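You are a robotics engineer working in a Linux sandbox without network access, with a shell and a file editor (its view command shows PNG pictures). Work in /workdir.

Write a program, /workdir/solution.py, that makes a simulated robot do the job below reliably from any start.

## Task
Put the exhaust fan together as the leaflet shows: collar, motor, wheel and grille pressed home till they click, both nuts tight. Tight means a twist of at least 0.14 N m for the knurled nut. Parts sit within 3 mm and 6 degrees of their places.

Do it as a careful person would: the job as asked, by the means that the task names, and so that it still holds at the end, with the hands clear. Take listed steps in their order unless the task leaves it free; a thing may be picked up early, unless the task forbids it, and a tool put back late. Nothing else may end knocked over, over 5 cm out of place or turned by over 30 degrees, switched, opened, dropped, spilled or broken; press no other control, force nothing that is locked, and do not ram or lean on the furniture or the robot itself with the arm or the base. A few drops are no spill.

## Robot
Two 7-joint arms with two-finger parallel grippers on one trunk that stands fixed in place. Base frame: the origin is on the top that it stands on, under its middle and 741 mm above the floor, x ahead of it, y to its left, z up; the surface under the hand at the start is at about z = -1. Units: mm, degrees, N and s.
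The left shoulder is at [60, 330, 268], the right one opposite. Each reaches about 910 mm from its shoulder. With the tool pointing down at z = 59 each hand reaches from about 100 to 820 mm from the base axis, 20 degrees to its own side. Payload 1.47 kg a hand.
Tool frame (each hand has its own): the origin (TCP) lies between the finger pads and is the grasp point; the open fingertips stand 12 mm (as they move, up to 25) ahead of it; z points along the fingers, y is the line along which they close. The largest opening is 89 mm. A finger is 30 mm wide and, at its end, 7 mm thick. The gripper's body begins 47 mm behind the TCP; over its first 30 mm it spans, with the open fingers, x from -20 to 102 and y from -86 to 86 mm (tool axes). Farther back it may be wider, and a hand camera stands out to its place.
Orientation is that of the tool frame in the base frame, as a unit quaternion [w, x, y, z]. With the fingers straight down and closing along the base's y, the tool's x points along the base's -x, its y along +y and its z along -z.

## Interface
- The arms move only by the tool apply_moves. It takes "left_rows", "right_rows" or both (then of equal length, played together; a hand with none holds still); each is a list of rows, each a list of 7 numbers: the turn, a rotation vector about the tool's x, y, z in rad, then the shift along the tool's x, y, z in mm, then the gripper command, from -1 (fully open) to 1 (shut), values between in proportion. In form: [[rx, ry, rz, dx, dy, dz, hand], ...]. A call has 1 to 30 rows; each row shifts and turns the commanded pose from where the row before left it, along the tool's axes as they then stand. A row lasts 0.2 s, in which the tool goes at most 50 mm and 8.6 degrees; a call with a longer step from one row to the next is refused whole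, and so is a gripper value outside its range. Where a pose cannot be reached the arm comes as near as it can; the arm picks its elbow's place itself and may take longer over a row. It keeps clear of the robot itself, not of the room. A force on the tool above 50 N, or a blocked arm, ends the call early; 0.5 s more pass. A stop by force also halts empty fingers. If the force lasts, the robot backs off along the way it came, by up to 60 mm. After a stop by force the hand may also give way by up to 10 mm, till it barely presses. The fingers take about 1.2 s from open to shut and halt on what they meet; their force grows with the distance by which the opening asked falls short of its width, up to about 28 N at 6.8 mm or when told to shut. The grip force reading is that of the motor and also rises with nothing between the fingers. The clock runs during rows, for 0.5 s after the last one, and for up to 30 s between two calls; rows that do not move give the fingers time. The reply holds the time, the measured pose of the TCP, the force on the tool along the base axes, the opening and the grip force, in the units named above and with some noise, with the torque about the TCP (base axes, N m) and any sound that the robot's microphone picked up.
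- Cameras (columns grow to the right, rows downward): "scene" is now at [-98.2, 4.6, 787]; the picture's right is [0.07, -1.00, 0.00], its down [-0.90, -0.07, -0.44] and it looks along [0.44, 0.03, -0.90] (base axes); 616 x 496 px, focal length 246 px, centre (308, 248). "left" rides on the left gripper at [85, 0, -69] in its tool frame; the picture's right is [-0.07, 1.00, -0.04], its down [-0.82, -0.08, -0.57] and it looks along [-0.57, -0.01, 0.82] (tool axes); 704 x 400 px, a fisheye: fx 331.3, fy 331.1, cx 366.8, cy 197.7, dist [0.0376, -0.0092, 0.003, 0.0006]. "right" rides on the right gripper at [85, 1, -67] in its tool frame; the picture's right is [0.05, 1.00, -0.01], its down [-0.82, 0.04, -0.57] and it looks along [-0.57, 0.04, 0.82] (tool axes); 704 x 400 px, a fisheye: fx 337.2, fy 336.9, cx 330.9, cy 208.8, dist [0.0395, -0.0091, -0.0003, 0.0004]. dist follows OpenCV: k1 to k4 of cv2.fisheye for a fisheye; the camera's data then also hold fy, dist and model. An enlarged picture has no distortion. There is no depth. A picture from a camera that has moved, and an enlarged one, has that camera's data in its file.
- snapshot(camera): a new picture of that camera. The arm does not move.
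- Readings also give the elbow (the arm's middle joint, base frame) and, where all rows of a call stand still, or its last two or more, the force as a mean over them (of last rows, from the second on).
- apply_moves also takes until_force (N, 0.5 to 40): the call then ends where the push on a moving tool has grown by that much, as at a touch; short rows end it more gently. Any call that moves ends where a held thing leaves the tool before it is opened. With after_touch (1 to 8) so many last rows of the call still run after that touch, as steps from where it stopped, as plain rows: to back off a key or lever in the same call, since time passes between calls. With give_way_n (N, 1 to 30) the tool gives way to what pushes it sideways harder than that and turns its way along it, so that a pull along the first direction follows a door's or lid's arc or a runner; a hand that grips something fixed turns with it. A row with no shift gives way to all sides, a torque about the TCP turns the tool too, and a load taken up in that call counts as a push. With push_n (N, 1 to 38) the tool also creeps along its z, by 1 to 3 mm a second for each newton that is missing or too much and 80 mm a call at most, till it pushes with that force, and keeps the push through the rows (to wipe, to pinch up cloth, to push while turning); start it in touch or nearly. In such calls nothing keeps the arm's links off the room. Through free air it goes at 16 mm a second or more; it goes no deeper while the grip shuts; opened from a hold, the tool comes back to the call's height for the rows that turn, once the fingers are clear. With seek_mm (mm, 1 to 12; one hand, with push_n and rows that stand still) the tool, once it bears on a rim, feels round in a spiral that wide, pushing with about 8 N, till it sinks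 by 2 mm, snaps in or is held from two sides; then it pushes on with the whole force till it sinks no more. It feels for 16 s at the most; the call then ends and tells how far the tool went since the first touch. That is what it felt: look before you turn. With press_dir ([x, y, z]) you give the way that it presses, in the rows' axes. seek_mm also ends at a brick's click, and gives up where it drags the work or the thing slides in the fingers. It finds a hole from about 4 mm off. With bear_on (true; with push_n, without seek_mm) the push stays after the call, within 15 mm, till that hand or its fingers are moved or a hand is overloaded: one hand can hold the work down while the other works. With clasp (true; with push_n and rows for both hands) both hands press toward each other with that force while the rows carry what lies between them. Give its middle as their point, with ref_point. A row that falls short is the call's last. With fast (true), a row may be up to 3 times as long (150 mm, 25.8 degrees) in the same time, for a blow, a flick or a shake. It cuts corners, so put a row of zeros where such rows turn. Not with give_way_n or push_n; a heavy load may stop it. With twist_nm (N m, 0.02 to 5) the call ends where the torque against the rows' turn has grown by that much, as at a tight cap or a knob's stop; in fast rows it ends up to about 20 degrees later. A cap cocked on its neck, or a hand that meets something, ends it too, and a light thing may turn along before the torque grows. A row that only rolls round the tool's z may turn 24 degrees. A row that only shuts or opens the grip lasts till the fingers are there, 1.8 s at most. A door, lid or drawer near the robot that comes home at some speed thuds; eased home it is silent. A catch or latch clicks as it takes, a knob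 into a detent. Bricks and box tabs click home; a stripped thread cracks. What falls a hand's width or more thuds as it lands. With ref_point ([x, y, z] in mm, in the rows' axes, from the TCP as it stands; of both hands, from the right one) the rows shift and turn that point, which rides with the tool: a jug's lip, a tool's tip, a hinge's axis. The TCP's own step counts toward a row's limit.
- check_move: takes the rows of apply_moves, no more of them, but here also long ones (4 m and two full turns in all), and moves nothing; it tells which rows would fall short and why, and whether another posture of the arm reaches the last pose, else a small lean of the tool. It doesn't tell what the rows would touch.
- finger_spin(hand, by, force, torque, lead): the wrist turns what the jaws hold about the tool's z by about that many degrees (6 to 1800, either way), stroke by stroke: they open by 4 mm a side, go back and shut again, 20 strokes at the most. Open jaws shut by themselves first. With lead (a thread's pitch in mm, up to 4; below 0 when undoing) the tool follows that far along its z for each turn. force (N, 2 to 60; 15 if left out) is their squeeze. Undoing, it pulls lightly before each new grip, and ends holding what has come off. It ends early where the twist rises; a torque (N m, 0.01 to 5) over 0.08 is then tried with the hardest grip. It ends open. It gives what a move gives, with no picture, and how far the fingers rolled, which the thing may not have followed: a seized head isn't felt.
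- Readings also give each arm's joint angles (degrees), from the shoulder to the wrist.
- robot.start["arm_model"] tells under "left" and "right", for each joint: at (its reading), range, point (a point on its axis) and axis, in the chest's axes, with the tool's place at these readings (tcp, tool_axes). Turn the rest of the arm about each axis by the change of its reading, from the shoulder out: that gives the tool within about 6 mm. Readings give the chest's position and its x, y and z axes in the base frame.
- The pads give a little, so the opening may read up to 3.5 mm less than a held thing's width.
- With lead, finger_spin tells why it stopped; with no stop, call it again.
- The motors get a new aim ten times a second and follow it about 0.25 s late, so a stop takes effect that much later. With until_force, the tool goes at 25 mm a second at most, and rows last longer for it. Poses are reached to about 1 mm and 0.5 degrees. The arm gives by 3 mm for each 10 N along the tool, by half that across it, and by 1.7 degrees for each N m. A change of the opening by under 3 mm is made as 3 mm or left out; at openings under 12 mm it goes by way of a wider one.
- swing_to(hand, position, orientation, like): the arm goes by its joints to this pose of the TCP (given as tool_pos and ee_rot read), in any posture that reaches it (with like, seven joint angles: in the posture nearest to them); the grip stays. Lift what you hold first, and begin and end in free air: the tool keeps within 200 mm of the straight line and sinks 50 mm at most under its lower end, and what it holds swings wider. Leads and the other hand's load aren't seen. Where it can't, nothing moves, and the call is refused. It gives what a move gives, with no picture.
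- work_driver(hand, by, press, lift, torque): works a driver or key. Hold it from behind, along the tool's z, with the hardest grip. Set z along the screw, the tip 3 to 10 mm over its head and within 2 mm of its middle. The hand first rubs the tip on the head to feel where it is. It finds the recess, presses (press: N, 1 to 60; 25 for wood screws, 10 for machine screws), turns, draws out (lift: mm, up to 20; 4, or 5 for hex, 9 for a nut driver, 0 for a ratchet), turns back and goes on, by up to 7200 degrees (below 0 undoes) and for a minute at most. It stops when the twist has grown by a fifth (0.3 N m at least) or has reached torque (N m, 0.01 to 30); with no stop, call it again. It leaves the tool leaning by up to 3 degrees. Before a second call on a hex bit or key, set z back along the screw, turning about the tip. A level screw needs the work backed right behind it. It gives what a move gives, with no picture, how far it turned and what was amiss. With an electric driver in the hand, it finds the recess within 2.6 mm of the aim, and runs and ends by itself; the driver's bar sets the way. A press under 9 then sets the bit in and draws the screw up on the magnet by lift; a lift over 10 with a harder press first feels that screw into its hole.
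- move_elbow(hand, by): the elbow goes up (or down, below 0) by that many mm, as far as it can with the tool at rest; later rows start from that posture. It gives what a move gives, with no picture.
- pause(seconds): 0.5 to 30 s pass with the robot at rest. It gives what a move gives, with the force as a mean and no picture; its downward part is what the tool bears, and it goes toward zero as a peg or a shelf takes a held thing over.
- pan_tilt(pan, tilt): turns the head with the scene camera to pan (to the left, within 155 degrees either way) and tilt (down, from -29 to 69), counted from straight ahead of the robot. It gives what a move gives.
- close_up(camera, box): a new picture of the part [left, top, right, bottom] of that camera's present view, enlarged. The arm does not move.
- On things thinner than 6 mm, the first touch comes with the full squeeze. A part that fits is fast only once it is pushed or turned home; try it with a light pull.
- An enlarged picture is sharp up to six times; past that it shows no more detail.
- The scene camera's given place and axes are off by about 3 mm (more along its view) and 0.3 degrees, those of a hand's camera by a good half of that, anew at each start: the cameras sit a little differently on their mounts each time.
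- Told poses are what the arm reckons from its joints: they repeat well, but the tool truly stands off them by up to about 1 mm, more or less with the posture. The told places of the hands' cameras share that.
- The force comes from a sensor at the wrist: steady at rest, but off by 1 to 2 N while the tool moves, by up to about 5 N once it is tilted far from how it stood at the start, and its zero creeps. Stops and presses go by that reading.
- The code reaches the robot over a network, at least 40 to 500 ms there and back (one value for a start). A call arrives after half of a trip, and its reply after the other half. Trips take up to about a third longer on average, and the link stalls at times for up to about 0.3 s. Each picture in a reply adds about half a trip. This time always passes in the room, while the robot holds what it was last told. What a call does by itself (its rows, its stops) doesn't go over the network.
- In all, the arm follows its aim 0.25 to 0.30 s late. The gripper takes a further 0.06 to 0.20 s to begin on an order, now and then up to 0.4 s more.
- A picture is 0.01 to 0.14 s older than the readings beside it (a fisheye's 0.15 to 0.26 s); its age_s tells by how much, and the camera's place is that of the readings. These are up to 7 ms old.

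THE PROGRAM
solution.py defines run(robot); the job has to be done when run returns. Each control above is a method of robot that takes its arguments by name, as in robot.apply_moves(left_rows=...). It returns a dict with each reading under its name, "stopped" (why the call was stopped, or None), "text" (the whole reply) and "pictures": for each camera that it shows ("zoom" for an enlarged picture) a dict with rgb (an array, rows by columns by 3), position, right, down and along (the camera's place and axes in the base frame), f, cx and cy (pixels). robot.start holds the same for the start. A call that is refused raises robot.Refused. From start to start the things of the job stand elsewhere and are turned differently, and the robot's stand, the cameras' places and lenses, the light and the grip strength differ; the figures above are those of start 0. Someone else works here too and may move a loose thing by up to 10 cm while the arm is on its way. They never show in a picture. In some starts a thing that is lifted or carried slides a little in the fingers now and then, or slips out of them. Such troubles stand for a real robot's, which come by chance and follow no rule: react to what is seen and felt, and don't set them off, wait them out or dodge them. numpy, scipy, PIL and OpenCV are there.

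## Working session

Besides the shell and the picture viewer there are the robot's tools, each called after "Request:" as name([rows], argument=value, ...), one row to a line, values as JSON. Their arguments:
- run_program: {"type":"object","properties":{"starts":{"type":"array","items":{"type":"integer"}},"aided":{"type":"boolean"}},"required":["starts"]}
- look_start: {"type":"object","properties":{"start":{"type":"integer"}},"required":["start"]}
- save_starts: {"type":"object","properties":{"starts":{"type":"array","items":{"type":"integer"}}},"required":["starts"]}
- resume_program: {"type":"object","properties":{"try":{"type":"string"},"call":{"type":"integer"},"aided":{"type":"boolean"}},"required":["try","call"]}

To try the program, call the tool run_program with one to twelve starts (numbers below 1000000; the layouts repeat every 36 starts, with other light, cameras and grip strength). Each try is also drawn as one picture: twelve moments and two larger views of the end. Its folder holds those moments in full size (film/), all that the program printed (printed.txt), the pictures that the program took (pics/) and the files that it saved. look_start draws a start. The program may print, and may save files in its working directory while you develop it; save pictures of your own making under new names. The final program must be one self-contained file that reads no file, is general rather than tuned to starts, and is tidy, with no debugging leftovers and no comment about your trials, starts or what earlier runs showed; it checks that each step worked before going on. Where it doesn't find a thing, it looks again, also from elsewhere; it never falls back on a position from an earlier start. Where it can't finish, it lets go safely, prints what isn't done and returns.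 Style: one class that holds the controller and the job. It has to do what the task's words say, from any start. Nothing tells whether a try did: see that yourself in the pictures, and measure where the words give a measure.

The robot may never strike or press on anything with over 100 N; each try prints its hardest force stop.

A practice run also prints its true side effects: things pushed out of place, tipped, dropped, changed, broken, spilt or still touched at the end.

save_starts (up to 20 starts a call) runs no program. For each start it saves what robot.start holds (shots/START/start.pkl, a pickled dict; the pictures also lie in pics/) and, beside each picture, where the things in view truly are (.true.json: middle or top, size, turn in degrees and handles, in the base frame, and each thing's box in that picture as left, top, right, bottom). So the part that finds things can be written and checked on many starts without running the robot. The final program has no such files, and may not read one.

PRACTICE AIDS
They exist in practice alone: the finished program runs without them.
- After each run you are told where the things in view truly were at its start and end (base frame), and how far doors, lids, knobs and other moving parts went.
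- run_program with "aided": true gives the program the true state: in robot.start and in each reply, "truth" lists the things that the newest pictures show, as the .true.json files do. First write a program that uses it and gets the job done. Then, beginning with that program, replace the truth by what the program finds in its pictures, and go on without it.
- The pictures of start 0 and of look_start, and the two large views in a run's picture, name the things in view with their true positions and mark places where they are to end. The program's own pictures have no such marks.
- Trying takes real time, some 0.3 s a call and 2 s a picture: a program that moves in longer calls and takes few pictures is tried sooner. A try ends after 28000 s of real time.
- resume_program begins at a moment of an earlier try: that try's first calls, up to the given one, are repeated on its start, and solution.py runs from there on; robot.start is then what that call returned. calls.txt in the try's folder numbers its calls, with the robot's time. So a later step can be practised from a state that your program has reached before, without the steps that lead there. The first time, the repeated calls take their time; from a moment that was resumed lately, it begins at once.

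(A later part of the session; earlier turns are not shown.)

```bash
cd /workdir && cat src/c_vision.py src/d_arm.py
```

```text
# ---------------------------------------------------------------- pictures

def camera_pose(picture):
    pose = shift(*picture['position'])
    pose[:3, :3] = Rotation.from_matrix(np.array([picture[k] for k in ('right', 'down', 'along')]).T).as_matrix()
    return pose


def lens_pixels(lens, points):
    """Where points, given in a camera's own axes, lie in its plain picture."""
    sideways = np.maximum(norm(points[:, :2]), 1e-9)
    angle = np.minimum(np.arctan2(sideways, points[:, 2]), 1.3)
    if lens.get('model') == 'fisheye':
        radius = angle * np.polyval([*lens['dist'][::-1], 1], angle ** 2)
    else:
        radius = np.tan(angle)
    return np.array([lens['cx'], lens['cy']]) + lens['f'] * points[:, :2] * (radius / sideways)[:, None]


def slopes(image):
    return [cv2.Sobel(image, cv2.CV_32F, *order, scale=1 / 8) for order in ((1, 0), (0, 1))]


def edge_field(dx, dy, faint):
    """Edge directions as doubled-angle vectors, of length near 1 on edges well above the faint level."""
    xx, yy, xy = (np.einsum('ijk,ijk->ij', a, b) for a, b in ((dx, dx), (dy, dy), (dx, dy)))
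    strongest = cv2.dilate(xx + yy, np.ones((3, 3), np.uint8))
    return np.dstack([xx - yy, 2 * xy]) / (strongest + np.float32(faint ** 2))[..., None]


def doubled(normals):
    return np.stack([normals[:, 0] ** 2 - normals[:, 1] ** 2, 2 * normals[:, 0] * normals[:, 1]], 1)


def make_view(picture, mount, robot_bodies):
    """An undistorted picture, made ready for matching."""
    image = cv2.GaussianBlur(16 * np.sqrt(picture['rgb'].astype(np.float32) + 20), (0, 0), 0.9)
    dx, dy = slopes(image)
    faint = max(2.5 * float(np.median(np.hypot(norm(dx[::4, ::4]), norm(dy[::4, ::4])))), 1.2)
    return SimpleNamespace(rgb=picture['rgb'], image=image, dx=dx, dy=dy, faint=min(faint, 4.0),
                           field=edge_field(dx, dy, 1.5 * min(faint, 4.0)), pose=camera_pose(picture) @ mount,
                           f=picture['f'], centre=np.array([picture['cx'], picture['cy']]) - 0.5,
                           size=np.array(image.shape[1::-1]), robot=robot_bodies)


def project(view, points):
    local = apply(inverse(view.pose), points)
    return view.centre + view.f * local[..., :2] / np.maximum(local[..., 2:], 1.0)


def in_frame(view, pixels, border=3):
    return ((pixels >= border) & (pixels <= view.size - 1 - border)).all(-1)


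def sample(image, pixels):
    return cv2.remap(image, pixels.astype(np.float32), None, cv2.INTER_LINEAR, borderMode=cv2.BORDER_REPLICATE)


def in_sight(points, eye, bodies):
    """Which points the eye sees past the bodies, each of them (solids, pose)."""
    seen = np.ones(len(points), bool)
    for solids, pose in bodies:
        back = inverse(pose)
        seen[seen] = ~hidden(solids, apply(back, points[seen]), apply(back, eye))
    return seen


def seen_edges(part, pose, view, others):
    """The part's edge points and directions that the view can show, and their share of those facing it."""
    eye = apply(inverse(pose), view.pose[:3, 3])
    rims, rims_along = outlines(part.solids, eye, part.spacing)
    points, along = np.r_[part.points, rims], np.r_[part.along, rims_along]
    facing = ~hidden(part.solids, points, eye) & (norm(np.cross(along, eye - points)) > 0.15 * norm(eye - points))
    points, along = points[facing], along[facing]
    placed = apply(pose, points)
    seen = in_frame(view, project(view, placed))
    seen[seen] = in_sight(placed[seen], view.pose[:3, 3], [*view.robot, *others])
    return points[seen], along[seen], seen.mean()


def edge_pixels(view, pose, frame, points, along):
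    """Pixels and normals of edge points, and how the pixels move with a step of the frame."""
    placed = apply(pose, points)
    pixels = project(view, placed)
    tangents = project(view, apply(pose, points + 0.1 * along)) - pixels
    normals = tangents[:, ::-1] * [1, -1] / np.maximum(norm(tangents), 1e-9)[:, None]
    axes = frame[:3, :3].T
    motions = [*axes, *(np.radians(np.cross(axis, placed - frame[:3, 3])) for axis in axes)]
    return pixels, normals, np.stack([project(view, placed + 0.01 * m) - pixels for m in motions], -1) * 100


def edge_offsets(view, pixels, normals, width):
    """How far along the normals the picture's edges lie, and how sure each is, from 0 to 1."""
    steps = np.arange(-int(2.5 * width) - 2, int(2.5 * width) + 3)
    grid = pixels[:, None] + steps[:, None] * normals[:, None]
    dx, dy = sample(view.dx, grid), sample(view.dy, grid)
    nx, ny = normals.T[:, :, None, None]
    across, lengthwise = norm(dx * nx + dy * ny), norm(dx * ny - dy * nx)[:, 1:-1]
    before, here, after = across[:, :-2], across[:, 1:-1], across[:, 2:]
    peak = (here > before) & (here >= after) & (here > 1.8 * lengthwise)
    offsets = steps[1:-1] + peak * 0.5 * (before - after) / np.minimum(before - 2 * here + after, -1e-6)
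    weights = peak * here ** 4 / (here ** 4 + view.faint ** 4) * np.exp(-0.5 * (offsets / width) ** 2)
    return (weights ** 2 * offsets).sum(1) / ((weights ** 2).sum(1) + 1e-12), weights.max(1)


def fit(part, pose, views, spread, others=(), frame=None):
    """Lays the part's edges onto the pictures' edges.

    spread says how far off the pose may be, along and about the frame's axes. The result holds the
    pose, the share of the part in view (seen) and the share of that which met an edge (score).
    """
    frame = shift(*apply(pose, part.middle)) if frame is None else frame
    local, spread, step = inverse(frame) @ pose, np.asarray(spread, float), np.zeros(6)
    random = np.random.default_rng(0)

    def sightings():
        found = [(view, view.f / max(apply(inverse(view.pose) @ pose, part.middle)[2], 50),
                  *seen_edges(part, frame @ from_step(step) @ local, view, others)) for view in views]
        return [entry for entry in found if len(entry[2]) >= 12]

    shown = sightings()
    if not shown:
        return SimpleNamespace(pose=pose, score=0.0, seen=0.0)
    stride = max(1, sum(len(entry[2]) for entry in shown) // 200)
    rough = [(view, scale, *edge_pixels(view, pose, frame, points[::stride], along[::stride]))
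             for view, scale, points, along, _ in shown]
    effect = np.sqrt(np.concatenate([(motion ** 2).sum(1) / scale ** 2 for _, scale, _, _, motion in rough]).mean(0))
    trials = np.r_[[step], random.uniform(-2, 2, (2000, 6)) * spread]
    for blur in np.geomspace(max(0.4 * (spread * effect).max(), 0.8), 0.5, 5):
        merit = 0.0
        for view, scale, pixels, normals, motion in rough:
            size = 2 * max(1, round(blur * scale)) + 1
            field = cv2.blur(cv2.blur(view.field, (size, size)), (size, size))
            moved = pixels + (trials @ motion.reshape(-1, 6).T).reshape(len(trials), -1, 2)
            merit = merit + np.einsum('tnk,nk->t', sample(field, moved), doubled(normals))
        best = trials[np.argsort(-merit)[:25]]
        jitter = random.normal(size=(1000, 6)) * np.minimum(0.7 * blur / (effect + 1e-6), 0.5 * spread)
        trials = np.r_[best, np.clip(np.repeat(best, 40, 0) + jitter, -2.2 * spread, 2.2 * spread)]
    step = best[0]
    for widths in ((1.2, 0.8, 0.6), (0.5, 0.4, 0.3, 0.3, 0.45)):
        shown = sightings()
        if not shown:
            return SimpleNamespace(pose=pose, score=0.0, seen=0.0)
        for width in widths:
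            now = frame @ from_step(step)
            firmness, pull, sure = np.diag(spread ** -2), -step / spread ** 2, []
            for view, scale, points, along, _ in shown:
                pixels, normals, motion = edge_pixels(view, now @ local, now, points, along)
                window = max(width * scale, 0.6 + 1.2 * width)
                offsets, weights = edge_offsets(view, pixels, normals, window)
                rows = np.einsum('nk,nkj->nj', normals, motion) / (2 * window)
                firmness = firmness + rows.T @ (rows * weights[:, None])
                pull = pull + rows.T @ (weights * offsets) / (2 * window)
                sure.append(weights)
            step = step + np.linalg.solve(firmness, pull)
    return SimpleNamespace(pose=frame @ from_step(step) @ local, score=float(np.concatenate(sure).mean()),
                           seen=min(1.0, sum(entry[4] for entry in shown)))


def shows_outlet(pose, view):
    """How many edge points of the outlet's window and rails the view bears out, less those that it doesn't."""
    points, along, _ = seen_edges(SHAPES['housing'], pose, view, [])
    outlet = (np.abs(points - (98, 0, 40)) < (8, 52, 35)).all(1)
    if not outlet.any():
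        return 0.0
    pixels, normals, _ = edge_pixels(view, pose, pose, points[outlet], along[outlet])
    return (edge_offsets(view, pixels, normals, 1.5)[1] - 0.3).sum()


def tones(colours):
    """Log brightness and log red-to-blue ratio."""
    logs = np.log(colours.reshape(-1, 3) + 10.0)
    return logs.mean(1), logs[:, 0] - logs[:, 2]


def has_colour(part, pose, views):
    """Whether the pictures show the part's colour there, measured against the mat around it."""
    view = max(views, key=lambda v: in_frame(v, project(v, apply(pose, part.skin))).sum())
    middle = project(view, apply(pose, part.middle))
    inside = middle + 0.85 * (project(view, apply(pose, part.skin)) - middle)
    angle = np.linspace(0, 2 * np.pi, 60)
    ring = np.stack([np.cos(angle), np.sin(angle)], 1) * norm(inside - middle).max()
    around = middle + np.r_[1.3 * ring, 1.7 * ring, 2.2 * ring]
    inside, around = inside[in_frame(view, inside)], around[in_frame(view, around)]
    if min(len(inside), len(around)) < 10:
        return False
    light, warmth = np.median(tones(sample(view.rgb, inside[None])), axis=1)
    mat_light, mat_warmth = tones(sample(view.rgb, around[None]))
    mat = mat_warmth <= np.percentile(mat_warmth, 40)
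    return (part.light[0] < light - np.median(mat_light[mat]) < part.light[1]
            and part.warmth[0] < warmth - np.median(mat_warmth[mat]) < part.warmth[1])


def mat_points(view):
    """Points of the table's plane at which the view shows the blue mat that the robot stands on."""
    ticks = np.arange(-1400.0, 1400.0, 10.0)
    grid = np.stack(np.meshgrid(ticks, ticks, [0.0]), -1)[:, :, 0]
    pixels = project(view, grid)
    shown = in_frame(view, pixels)
    light, warmth = (t.reshape(shown.shape) for t in tones(sample(cv2.blur(view.rgb, (3, 3)), pixels)))
    near = norm(grid) < 350
    bluest = near & (warmth <= np.percentile(warmth[near], 25))
    alike = (np.abs(warmth - np.median(warmth[bluest])) < 0.11) & (np.abs(light - np.median(light[bluest])) < 0.4)
    patches = cv2.morphologyEx((shown & alike).astype(np.uint8), cv2.MORPH_OPEN, np.ones((5, 5), np.uint8))
    _, labels, sizes, _ = cv2.connectedComponentsWithStats(patches)
    patches[sizes[labels, cv2.CC_STAT_AREA] < 200] = 0
    groups = cv2.connectedComponents(cv2.dilate(patches, np.ones((31, 31), np.uint8)))[1]
    return grid[(patches > 0) & (groups == np.median(groups[bluest]))][:, :2].astype(np.float32)


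def make_plan(views, table, low, high, cell=1.25):
    """The edges of views that were all taken from one place, as seen from above on the table's plane."""
    eye = views[0].pose[:3, 3]
    grid = np.stack(np.meshgrid(np.arange(low[0], high[0], cell), np.arange(low[1], high[1], cell), [table]), -1)
    field = np.zeros((*grid.shape[:2], 2), np.float32)
    for view in views:
        pixels = project(view, grid[:, :, 0])
        covered = in_frame(view, pixels)
        coarser = max(cell * view.f / (eye[2] - table), 1.0)
        image = cv2.GaussianBlur(view.image, (0, 0), 0.35 * coarser)
        field[covered] = edge_field(*slopes(sample(image, pixels)), 1.5 * view.faint * np.sqrt(coarser))[covered]
    return SimpleNamespace(views=views, field=field, eye=eye, table=table, low=np.array(low, float),
                           high=np.array(high, float), cell=cell)


def blank_out(plan, points):
    """Takes the edges of a known thing, given by points on its skin, out of the plan."""
    rays = points - plan.eye
    cells = (plan.eye[:2] + rays[:, :2] * (plan.table - plan.eye[2]) / np.minimum(rays[:, 2:], -1) - plan.low) / plan.cell
    cv2.fillConvexPoly(plan.field, cv2.convexHull(np.clip(cells, -9000, 9000).astype(np.int32)), 0)


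def likely_poses(part, rest, plan, count=150):
    """The poses on the table at which the part's level edges meet the plan's edges best."""
    points, along = apply(rest, part.points), part.along @ rest[:3, :3].T
    eyes = [apply(inverse(rest) @ turn('z', a), [400, 0, 800]) for a in range(20, 360, 90)]
    use = (np.abs(along[:, 2]) < 0.1) & (sum(~hidden(part.solids, part.points, eye) for eye in eyes) >= 3)
    points, directions = points[use], -doubled(along[use, :2])
    levels = np.round(points[:, 2] / 8)
    extent = norm(points[:, :2]).max()
    cell = float(np.clip(extent / 18, 1.5, 7))
    half = int(extent / cell) + 2
    size = tuple(int(n) for n in (plan.high - plan.low) / cell)
    smooth = cv2.GaussianBlur(plan.field, (0, 0), 0.6 * cell / plan.cell)
    layers = []
    for level in np.unique(levels):
        if np.mean(levels == level) > 0.04:
            grow = (plan.eye[2] - plan.table) / (plan.eye[2] - plan.table - points[levels == level, 2].mean())
            corner = plan.eye[:2] + grow * (plan.low - half * cell - plan.eye[:2]) - plan.low
            layers.append((levels == level, cv2.warpAffine(
                smooth, np.c_[np.eye(2) * grow * cell, corner] / plan.cell, (size[0] + 2 * half, size[1] + 2 * half),
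                flags=cv2.INTER_LINEAR | cv2.WARP_INVERSE_MAP)))
    repeat = part.repeat if rest[2, 2] > 0.99 else 360
    best, best_yaw = np.full(size[::-1], -np.inf, np.float32), np.zeros(size[::-1], np.float32)
    for yaw in np.linspace(0, repeat, int(np.radians(repeat) * extent / (1.8 * cell)) + 1, endpoint=False):
        column, row = np.round(apply(turn('z', yaw), points)[:, :2] / cell).astype(int).T + half
        turned = directions @ turn('z', 2 * yaw)[:2, :2].T
        merit = 0.0
        for chosen, layer in layers:
            pattern = np.zeros((2 * half + 1, 2 * half + 1, 2), np.float32)
            np.add.at(pattern, (row[chosen], column[chosen]), turned[chosen])
            merit = merit + cv2.matchTemplate(layer, pattern, cv2.TM_CCORR)
        best_yaw[merit > best] = yaw
        best = np.maximum(best, merit)
    rows, columns = np.nonzero((best == cv2.dilate(best, np.ones((7, 7), np.uint8))) & (best > 0.03 * len(points)))
    order = np.argsort(-best[rows, columns])[:count]
    return [shift(*(plan.low + cell * np.array([c, r])), plan.table) @ turn('z', best_yaw[r, c]) @ rest
            for r, c in zip(rows[order], columns[order])]


def mount_error(sightings, pose):
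    """The correction of a camera's pose, and the pose of a level thing, that bring its sightings to agree.

    Each sighting is a view, points of the thing and the pixels where that view shows them.
    """
    level = shift(*pose[:3, 3]) @ turn('z', heading(pose[:3, 0]))
    spread = np.array([2, 2, 2, 0.3, 0.3, 0.3, 9, 9, 9, 0.15, 0.15, 2])

    def misses(steps):
        parts = [steps / spread]
        for view, points, pixels in sightings:
            moved = view.pose @ inverse(view.pose @ from_step(steps[:6])) @ level @ from_step(steps[6:])
            parts.append((project(view, apply(moved, points)) - pixels).ravel())
        return np.concatenate(parts)

    steps = least_squares(misses, np.zeros(12)).x
    return from_step(steps[:6]), level @ from_step(steps[6:])


# ---------------------------------------------------------------- the robot's body

FULL_OPENING = 89.0


def fingertip(width):
    """How far the fingertips stand ahead of the TCP at this opening."""
    return np.sqrt(55.0 ** 2 - (width / 2 - 9.0) ** 2) - 30.0


def finger_solids(width):
    tip, inner = fingertip(width), width / 2
    return [solid for s in SIDES for solid in (
        box(15, (s * inner, s * (inner + 7.5)), (tip - 22, tip)),
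        box(15, (s * inner, s * (inner + 13)), (tip - 38, tip - 22)))]


def palm_solids(width):
    """The finger joints, the gripper's body and the camera on its bracket."""
    tip, inner = fingertip(width), width / 2
    return [box(21, 42, (-77, -47)), box(38, 52, (-150, -77)), box((66, 104), 20, (-100, -50)),
            box((38, 95), 12, (-150, -100))] + [solid for s in SIDES for solid in (
                box(15, (s * inner, s * (inner + 25)), (tip - 52, tip - 38)),
                box(17, (s * 20, s * max(inner + 42, 58)), (-95, tip - 52)))]


@functools.cache
def hand_balls(width):
    """Points all over the hand and their radii."""
    fingers, palm = skin_points(finger_solids(width), 10), skin_points(palm_solids(width), 26)
    return np.r_[fingers, palm], np.r_[np.zeros(len(fingers)), np.full(len(palm), 6.0)]


def limb(start, end, radius):
    """A cylinder from one point to another, as (solids, pose)."""
    length = norm(end - start)
    pose = shift(*start) @ turn('z', heading(end - start)) @ turn('y', lean((end - start) / length))
    return [tube(radius, (-0.7 * radius, length + 0.7 * radius))], pose


def make_arm(model, chest):
    tool = shift(*model['tcp'])
    tool[:3, :3] = Rotation.from_matrix(np.transpose(model['tool_axes'])).as_matrix()
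    axes = np.array(model['axis']) @ chest[:3, :3].T
    low, high = np.array(model['range']).T
    points = apply(chest, model['point'])
    return SimpleNamespace(at=np.array(model['at']), points=points, axes=axes / norm(axes)[:, None],
                           tool=chest @ tool, low=low, high=high, shoulder=points[0], sense=np.sign(axes[0, 2]))


def forward(arm, angles):
    """Tool poses, joint points and joint axes for rows of joint angles."""
    moved = np.tile(np.eye(4), (len(angles), 1, 1))
    points, axes = [], []
    for point, axis, change in zip(arm.points, arm.axes, np.radians(angles - arm.at).T):
        points.append(moved[:, :3, :3] @ point + moved[:, :3, 3])
        axes.append(moved[:, :3, :3] @ axis)
        twist = np.zeros((4, 4))
        twist[:3, :3] = [[0, -axis[2], axis[1]], [axis[2], 0, -axis[0]], [-axis[1], axis[0], 0]]
        twist[:3, 3] = -twist[:3, :3] @ point
        moved = moved @ (np.eye(4) + np.sin(change)[:, None, None] * twist
                         + (1 - np.cos(change))[:, None, None] * (twist @ twist))
    return moved @ arm.tool, np.stack(points, 1), np.stack(axes, 1)


def elbow_up(arm, poses):
    """First guesses of joint angles: the arm in an upright plane through the wrist."""
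    reach = poses[:, :3, 3] - 247 * poses[:, :3, 2] - arm.shoulder
    bearing = heading(reach.T)
    yaw = np.degrees(np.arctan2(poses[:, 1, 0] + poses[:, 0, 1], poses[:, 0, 0] - poses[:, 1, 1]))
    angles = np.tile([0.0, -10, 0, 120, 0, 70, 0], (len(poses), 1))
    angles[:, 0], angles[:, 6] = arm.sense * bearing, arm.sense * wrap(bearing - yaw)
    return angles


def solve(arm, poses, start=None):
    """Joint angles for tool poses, near the given ones, and which of the poses they reach."""
    poses = np.asarray(poses)
    angles = elbow_up(arm, poses) if start is None else np.array(np.broadcast_to(start, (len(poses), 7)), float)
    low, high = np.maximum(arm.low + 3, [-180, -100, -180, 30, -180, -180, -180]), arm.high - 3
    ease = np.array([1, 1, 0.25, 1, 1, 1, 1])
    busy = np.arange(len(poses))
    for _ in range(45):
        tools, points, axes = forward(arm, angles[busy])
        miss = np.c_[(poses[busy, :3, 3] - tools[:, :3, 3]) / 300,
                     Rotation.from_matrix(poses[busy, :3, :3] @ tools[:, :3, :3].transpose(0, 2, 1)).as_rotvec()]
        effect = np.concatenate([np.cross(axes, tools[:, None, :3, 3] - points) / 300, axes], 2) * ease[:, None]
        left = np.abs(miss).max(1) > 5e-4
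        busy, miss, effect = busy[left], miss[left], effect[left]
        if not len(busy):
            break
        change = ease * (effect @ np.linalg.solve(effect.transpose(0, 2, 1) @ effect + 5e-4 * np.eye(6),
                                                  miss[..., None]))[..., 0]
        change *= np.minimum(1, 0.35 / np.abs(change).max(1, keepdims=True))
        angles[busy] = np.clip(angles[busy] + np.degrees(change), low, high)
    return angles, ~np.isin(np.arange(len(poses)), busy)


def strain(arm, angles):
    """A cost for postures that are near a joint's end, near full stretch or twisted."""
    room = np.minimum(angles - arm.low, arm.high - angles)
    near_end = (np.maximum(0, 1 - room / [25, 25, 25, 14, 25, 25, 35]) ** 2).sum(-1)
    return (6 * near_end + 3 * np.maximum(0, 1 - (angles[..., 3] - 28) / 30) ** 2
            + (angles[..., 2] / 60) ** 2 + 0.3 * (angles[..., 6] / 175) ** 2)


def skeleton(arm, postures):
    """The arm's links as (start, end, radius), from the shoulder to the wrist, for rows of joint angles."""
    _, points, axes = forward(arm, postures)
    shoulder, _, upper, elbow, wrist, _, flange = points.transpose(1, 0, 2)
    _, inward, up, across, fore, hinge, out = arm.sense * axes.transpose(1, 0, 2)
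    chain = [(shoulder, 54), (shoulder + 68 * inward, 52), (shoulder + 68 * inward + 90 * up, 52),
             (shoulder + 150 * up, 52), (upper, 52), (elbow, 50), (elbow - 68 * across, 48),
             (wrist - 280 * fore - 68 * across, 46), (wrist - 200 * fore, 44), (wrist - 60 * fore, 46),
             (wrist + 45 * hinge, 46), (wrist - 45 * hinge, 46), (flange - 97 * out, 42), (flange, 42)]
    return [(start, end, radius) for (start, radius), (end, _) in zip(chain, chain[1:])]


def arm_balls(links):
    """Balls along the links, and their radii."""
    shares = np.linspace(0.25, 1, 4)[:, None]
    return (np.concatenate([a[:, None] + shares * (b - a)[:, None] for a, b, _ in links], 1),
            np.repeat([radius for _, _, radius in links], len(shares)))


def carried(tools, points):
    """Where points of the tool frame lie at each of the tool poses."""
    return points @ tools[:, :3, :3].transpose(0, 2, 1) + tools[:, None, :3, 3]


def clearance(bodies, points, radii=0.0, enough=60.0):
    """The least gap between each row of balls and the bodies; gaps beyond enough count as enough."""
    radii = np.broadcast_to(radii, points.shape[:-1])
    middles = points.mean(1)
    spans = (norm(points - middles[:, None]) + radii).max(1)
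    least = np.full(len(points), enough)
    for solids, pose in bodies:
        back = inverse(pose)
        low, high = np.min([s.low for s in solids], 0), np.max([s.high for s in solids], 0)
        local = apply(back, middles)
        rows = norm(local - np.clip(local, low, high)) < spans + least
        if rows.any():
            local = apply(back, points[rows])
            gaps = norm(local - np.clip(local, low, high)) - radii[rows]
            near = gaps <= np.maximum(least[rows, None], 0)
            gaps[near] = distance(solids, local[near]) - radii[rows][near]
            least[rows] = np.minimum(least[rows], gaps.min(1))
    return least


MAST = [([tube(55, (-10, 62)), box((-118, 66), 20, (84, 104)), tube(36, (62, 84))], np.eye(4)),
        limb(np.array([-14.0, 0, 100]), np.array([-148.0, 0, 730]), 18)]
ARM_BASE = [box(75, 75, (-15, 0)), tube(63, (0, 15)), tube(48, (0, 230)), box((-115, 0), 28, (0, 70))]
```

```bash
cd /workdir && sed -n 1,290p src/e_job.py
```

```text
# ---------------------------------------------------------------- the controller and the job

HANDS = ('left', 'right')
THINGS = ('leaflet', 'housing', 'grille', 'plate', 'wheel', 'collar', 'block', 'motor', 'nut 1', 'nut 2')
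LEVEL = 0.05
MAT_LENGTH = 1200
TUCKED = np.array([0, -25, 0, 66, 0, 139, 0])
SWEEP = np.array([8, 8, 8, 7, 4, 4, 2])


def raised(pose, by=70.0):
    return shift(z=by) @ pose


def drawn_back(pose, by=70.0):
    return pose @ shift(z=-by)


class FanAssembly:
    """Finds the parts and fits them in the leaflet's order. A step that goes wrong raises RuntimeError."""

    def __init__(self, robot):
        self.robot = robot
        self.state = robot.start
        chest = shift(*self.state['chest position'])
        chest[:3, :3] = np.transpose(self.state['chest axes'])
        self.arms = {hand: make_arm(self.state['arm_model'][hand], chest) for hand in HANDS}
        self.homes = {hand: solve(arm, [shift(*arm.shoulder[:2], 560) @ turn('z', 20 * np.sign(arm.shoulder[1]))
                                        @ shift(340) @ turn('x', 180)])[0][0] for hand, arm in self.arms.items()}
        self.lenses = dict(self.state['pictures'])
        self.mounts = {hand: inverse(self.tool(hand)) @ camera_pose(self.lenses[hand]) for hand in HANDS}
        self.trims = {}
        self.openings = {hand: FULL_OPENING for hand in HANDS}
        self.table = -5.0
        self.mat = np.zeros((0, 2), np.float32)
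        self.poses = {}
        self.fitted = []
        self.dropped = set()
        self.load = None
        self.heard = ''

    # ------------------------------------------------------------ readings and moves

    def tool(self, hand):
        pose = shift(*self.state[hand + '_tool_pos'])
        pose[:3, :3] = Rotation.from_quat(self.state[hand + '_ee_rot'], scalar_first=True).as_matrix()
        return pose

    def angles(self, hand):
        return np.array(self.state[hand + '_joint angles'])

    def width(self, hand):
        return self.state[hand + '_gripper_width']

    def call(self, control, **arguments):
        try:
            reply = getattr(self.robot, control)(**arguments)
        except self.robot.Refused as refusal:
            raise RuntimeError(f'{control} was refused: {refusal}') from refusal
        if 'left_tool_pos' in reply:
            self.state = reply
        self.heard += ''.join(line for line in reply['text'].splitlines() if line.startswith('heard'))
        if self.load and self.width(self.load.hand) < self.load.width - 5.5:
            name, self.load = self.load.name, None
            del self.poses[name]
            self.dropped.add(name)
            raise RuntimeError(f'the {name} slipped out of the fingers')
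        return reply

    def play(self, hand, steps, **options):
        """Sends steps of the tool as rows; tells why they were stopped, if they were."""
        jaws = 1 - 2 * float(np.clip(self.openings[hand], 0, FULL_OPENING)) / FULL_OPENING
        rows = [[*np.radians(step[3:]).tolist(), *step[:3].tolist(), jaws] for step in steps]
        for first in range(0, len(rows), 30):
            stopped = self.call('apply_moves', **{hand + '_rows': rows[first:first + 30]}, **options)['stopped']
            if stopped:
                return stopped
        return None

    def move(self, hand, *poses, stride=25.0, **options):
        """Takes the tool along straight lines through the poses."""
        track = [self.tool(hand)]
        for pose in poses:
            start = track[-1]
            far, turned = apart(start, pose)
            count = int(max(far / stride, turned / 8)) + 1
            track += [between(start, pose, (i + 1) / count) for i in range(count)]
        return self.play(hand, [to_step(inverse(a) @ b) for a, b in zip(track, track[1:] + track[-1:])], **options)

    def grip(self, hand, opening):
        self.openings[hand] = opening
        self.play(hand, np.zeros((1, 6)))
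        return self.width(hand)

    def swing(self, hand, angles, pose=None):
        pose = forward(self.arms[hand], angles[None])[0][0] if pose is None else pose
        reply = self.call('swing_to', hand=hand, position=pose[:3, 3].tolist(), like=angles.tolist(),
                          orientation=Rotation.from_matrix(pose[:3, :3]).as_quat(scalar_first=True).tolist())
        if reply['stopped']:
            raise RuntimeError(f'the {hand} arm was stopped on its way: {reply["stopped"]}')

    # ------------------------------------------------------------ room to move

    def limbs(self, hand, berth=0):
        return [limb(a[0], b[0], radius + berth) for a, b, radius in skeleton(self.arms[hand], self.angles(hand)[None])]

    def stands(self):
        return MAST + [(ARM_BASE, shift(*arm.shoulder[:2])) for arm in self.arms.values()]

    def place_of(self, name):
        if name in self.fitted:
            return self.poses['housing'] @ SEATS[name].pose
        if self.load and self.load.name == name:
            return self.tool(self.load.hand) @ inverse(self.load.tool)
        return self.poses[name]

    def things(self, *left_out):
        return [(shape_of(name).hull, self.place_of(name)) for name in self.poses if name not in left_out]

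    def obstacles(self, *left_out):
        found = self.things(*left_out)
        if 'leaflet' in self.poses:
            found.append((LEAFLET_STAND, self.poses['leaflet'] @ turn('x', -60)))
        return found

    def gaps(self, hand, postures, opening, left_out=(), load=None):
        """For each posture, the least gap that arm, hand and load leave to things and to the robot."""
        arm, other = self.arms[hand], HANDS[1 - HANDS.index(hand)]
        tools, links = forward(arm, postures)[0], skeleton(arm, postures)
        around = self.obstacles(*left_out) + self.limbs(other, berth=15)
        around.append((finger_solids(FULL_OPENING) + palm_solids(FULL_OPENING), self.tool(other)))
        balls, radii = hand_balls(round(opening))
        if load is not None:
            balls, radii = np.r_[balls, load], np.r_[radii, np.zeros(len(load))]
        table = [box(3000, 3000, (-500, 0))], shift(z=self.table)
        balls, (shoulder, girth) = carried(tools, balls), arm_balls(links[:2])
        return np.minimum.reduce([clearance(around + self.stands() + self.beyond_mat(), balls, radii),
                                  clearance(self.beyond_mat(), *arm_balls(links[9:])),
                                  clearance([table], balls[:, radii > 0], 6),
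                                  clearance(around + MAST + [table], *arm_balls(links)),
                                  (norm(balls[:, ::5, None] - shoulder[:, None]) - girth - 15).min((1, 2))])

    def rate(self, hand, tools, opening, back, left_out, load=None):
        """A cost for bringing the tool to each pose from back(pose); infinite where it cannot be done."""
        arm = self.arms[hand]
        there, reached = solve(arm, tools)
        behind, reached_behind = solve(arm, [back(tool) for tool in tools], there)
        costs = np.where(reached & reached_behind, np.maximum(strain(arm, there), strain(arm, behind)), np.inf)
        least = np.full(len(tools), np.inf)
        for share in (0, 0.3, 0.6, 1):
            good = np.isfinite(costs) & (least > 3)
            if good.any():
                postures = (there + share * (behind - there))[good]
                least[good] = np.minimum(least[good], self.gaps(hand, postures, opening, left_out, load))
        return np.where(least > 3, costs + 3 * np.maximum(0, 1 - least / 30) ** 2, np.inf)

    def ways_out(self, hand, posture):
        """Postures over which the arm may leave this one: drawn toward home, tucked in, or with the tool raised."""
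        arm, home = self.arms[hand], self.homes[hand]
        tool = forward(arm, posture[None])[0][0]
        lifted, reached = solve(arm, [shift(x, y, z) @ tool for z in (60, 150) for x, y in (
            (0, 0), (120, 0), (-120, 0), (0, 120), (0, -120))], posture)
        but_turns = np.array([0, 1, 0, 1, 1, 1, 0])
        pulls = (home - posture) * but_turns, (home - posture) * [1, 1, 1, 1, 1, 1, 0], (TUCKED - posture) * but_turns
        return [posture, *lifted[reached], *(posture + share * pull for share in (0.25, 0.5, 1) for pull in pulls)]

    def route(self, hand, goal):
        """The postures of a short way to the goal that keeps clear of everything."""
        arm, start = self.arms[hand], self.angles(hand)
        left_out, load = (), None
        if self.load and self.load.hand == hand:
            left_out, load = [self.load.name], apply(inverse(self.load.tool), shape_of(self.load.name).skin)
        ends = np.array([start, goal])
        at_ends = self.gaps(hand, ends, self.width(hand), left_out, load)

        def length(a, b):
            return norm((b - a) * SWEEP)

        def free(a, b):
            path = np.linspace(a, b, int(length(a, b) / 15) + 2)
            wanted = np.minimum(18, (0.6 * at_ends - 2 + 0.05 * length(path[:, None], ends)).min(1))
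            return all((self.gaps(hand, path[some], self.width(hand), left_out, load) > wanted[some]).all()
                       for some in (slice(0, None, 5), slice(None)))

        firsts = [q for q in self.ways_out(hand, start) if free(start, q)] if not free(start, goal) else None
        lasts = [q for q in self.ways_out(hand, goal) if free(q, goal)] if firsts else None
        pairs = itertools.product(firsts, lasts) if firsts else [(start, goal)]
        for first, last in sorted(pairs, key=lambda p: length(start, p[0]) + length(*p) + length(p[1], goal)):
            if free(first, last):
                legs = int(max(abs((last - first)[[0, 2]].sum()) / 70, np.abs(last - first).max() / 140)) + 1
                stops = [start, *np.linspace(first, last, legs + 1), goal]
                return [b for a, b in zip(stops, stops[1:]) if length(a, b) > 1e-6]
        raise RuntimeError(f'there is no free way for the {hand} arm')

    def park(self, hand):
        if np.abs(self.angles(hand) - self.homes[hand]).max() > 12:
            for stop in self.route(hand, self.homes[hand]):
                self.swing(hand, stop)

    def travel(self, hand, pose, then=None):
        """Takes the tool to the pose, in a posture from which it can go on to the pose then."""
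        self.park(HANDS[1 - HANDS.index(hand)])
        arm = self.arms[hand]
        goal, reached = solve(arm, [pose], None if then is None else solve(arm, [then])[0])
        if not reached[0]:
            raise RuntimeError(f'the {hand} arm does not reach')
        for stop in self.route(hand, goal[0])[:-1]:
            self.swing(hand, stop)
        self.swing(hand, goal[0], pose)

    # ------------------------------------------------------------ looking

    def zoom(self, camera, low, high):
        size = self.lenses[camera]['rgb'].shape[1::-1]
        low = np.clip(low, 0, np.subtract(size, 40))
        picture = self.call('close_up', camera=camera,
                            box=[int(v) for v in (*low, *np.clip(high, low + 40, size))])['pictures']['zoom']
        bodies = self.stands()
        for hand in HANDS:
            palm = palm_solids(self.width(hand))
            bodies += self.limbs(hand)[:8] if hand == camera else self.limbs(hand)
            bodies.append((finger_solids(self.width(hand)) + (palm[:2] + palm[4:] if hand == camera else palm),
                           self.tool(hand)))
        return make_view(picture, self.trims.get(camera, np.eye(4)), bodies)

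    def pixels(self, camera, points):
        eye = self.tool(camera) @ self.mounts[camera] if camera in HANDS else camera_pose(self.lenses[camera])
        return lens_pixels(self.lenses[camera], apply(inverse(eye), points))

    def look(self, camera, *names, margin=15):
        """An enlarged view of the things."""
        pixels = self.pixels(camera, np.concatenate([apply(self.place_of(n), shape_of(n).skin) for n in names]))
        if camera in HANDS:
            middle = np.array([self.lenses[camera]['cx'], self.lenses[camera]['cy']])
            pixels = np.clip(pixels, middle - [235, 200], middle + [235, 130])
        return self.zoom(camera, pixels.min(0) - margin, pixels.max(0) + margin)

    def mat_frame(self):
        """The mat's middle, with x along its length, and its half length and half width."""
        middle, size, angle = cv2.minAreaRect(self.mat)
        return shift(*middle) @ turn('z', angle + 90 * (size[1] > size[0])), max(size) / 2, min(size) / 2

    def on_mat(self, points, margin):
        """Which points lie at least margin inside the mat's edges."""
        frame, *half = self.mat_frame()
        return (np.abs(apply(inverse(frame), points)[..., :2]) < np.subtract(half, margin)).all(-1)

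    def beyond_mat(self):
        """The room past the mat's ends, where other things may stand."""
        frame, half, _ = self.mat_frame()
        edge = max(half, MAT_LENGTH - half) + 70
        return [([box((edge * s, 2000 * s), 2000, (-100, 480))], frame) for s in SIDES]

    def scene_views(self, pan):
        """Enlarged views of all of the mat that the head sees in that direction."""
        self.call('pan_tilt', pan=pan, tilt=62)
        self.call('pause', seconds=0.5)
        self.lenses['scene'] = self.call('snapshot', camera='scene')['pictures']['scene']
        shown = mat_points(make_view(self.lenses['scene'], np.eye(4), []))
        if not len(shown):
            return []
        self.mat = cv2.convexHull(np.r_[self.mat, shown])[:, 0]
        pixels = self.pixels('scene', np.concatenate([np.c_[shown, np.full(len(shown), z)] for z in (0, 80)]))
        low, tile = pixels.min(0), np.ptp(pixels, axis=0) / (3, 2)
        return [self.zoom('scene', low + tile * at - 3, low + tile * at + tile + 3) for at in np.ndindex(3, 2)]

    def wide_view(self, hand):
        middle = self.lenses[hand]['cx']
        return self.zoom(hand, (middle - 200, 0), (middle + 200, 380))

    def rests_of(self, name):
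        rests = shape_of(name).rests
        return rests if name in self.dropped else rests[1:2] if name in ('collar', 'leaflet') else rests[:1]

    def search(self, names, outlooks):
        """Looks for the things in groups of views, each group taken from one place."""
        corners = cv2.boxPoints(cv2.minAreaRect(self.mat))
        plans = [make_plan(views, self.table, corners.min(0) - 150, corners.max(0) + 150) for views in outlooks if views]
        for name in names:
            part, others, best = shape_of(name), self.things(), None
            for plan in plans:
                for known in self.poses:
                    blank_out(plan, apply(self.place_of(known), shape_of(known).skin))
                for rest in self.rests_of(name):
                    likely = (pose for pose in likely_poses(part, rest, plan)
                              if self.on_mat(apply(pose, part.middle), 0)
                              and all(norm(apply(pose, part.middle) - at[:3, 3]) > 22 for _, at in others)
                              and clearance(others + self.stands(), apply(pose, part.skin)[None])[0] > -9
```

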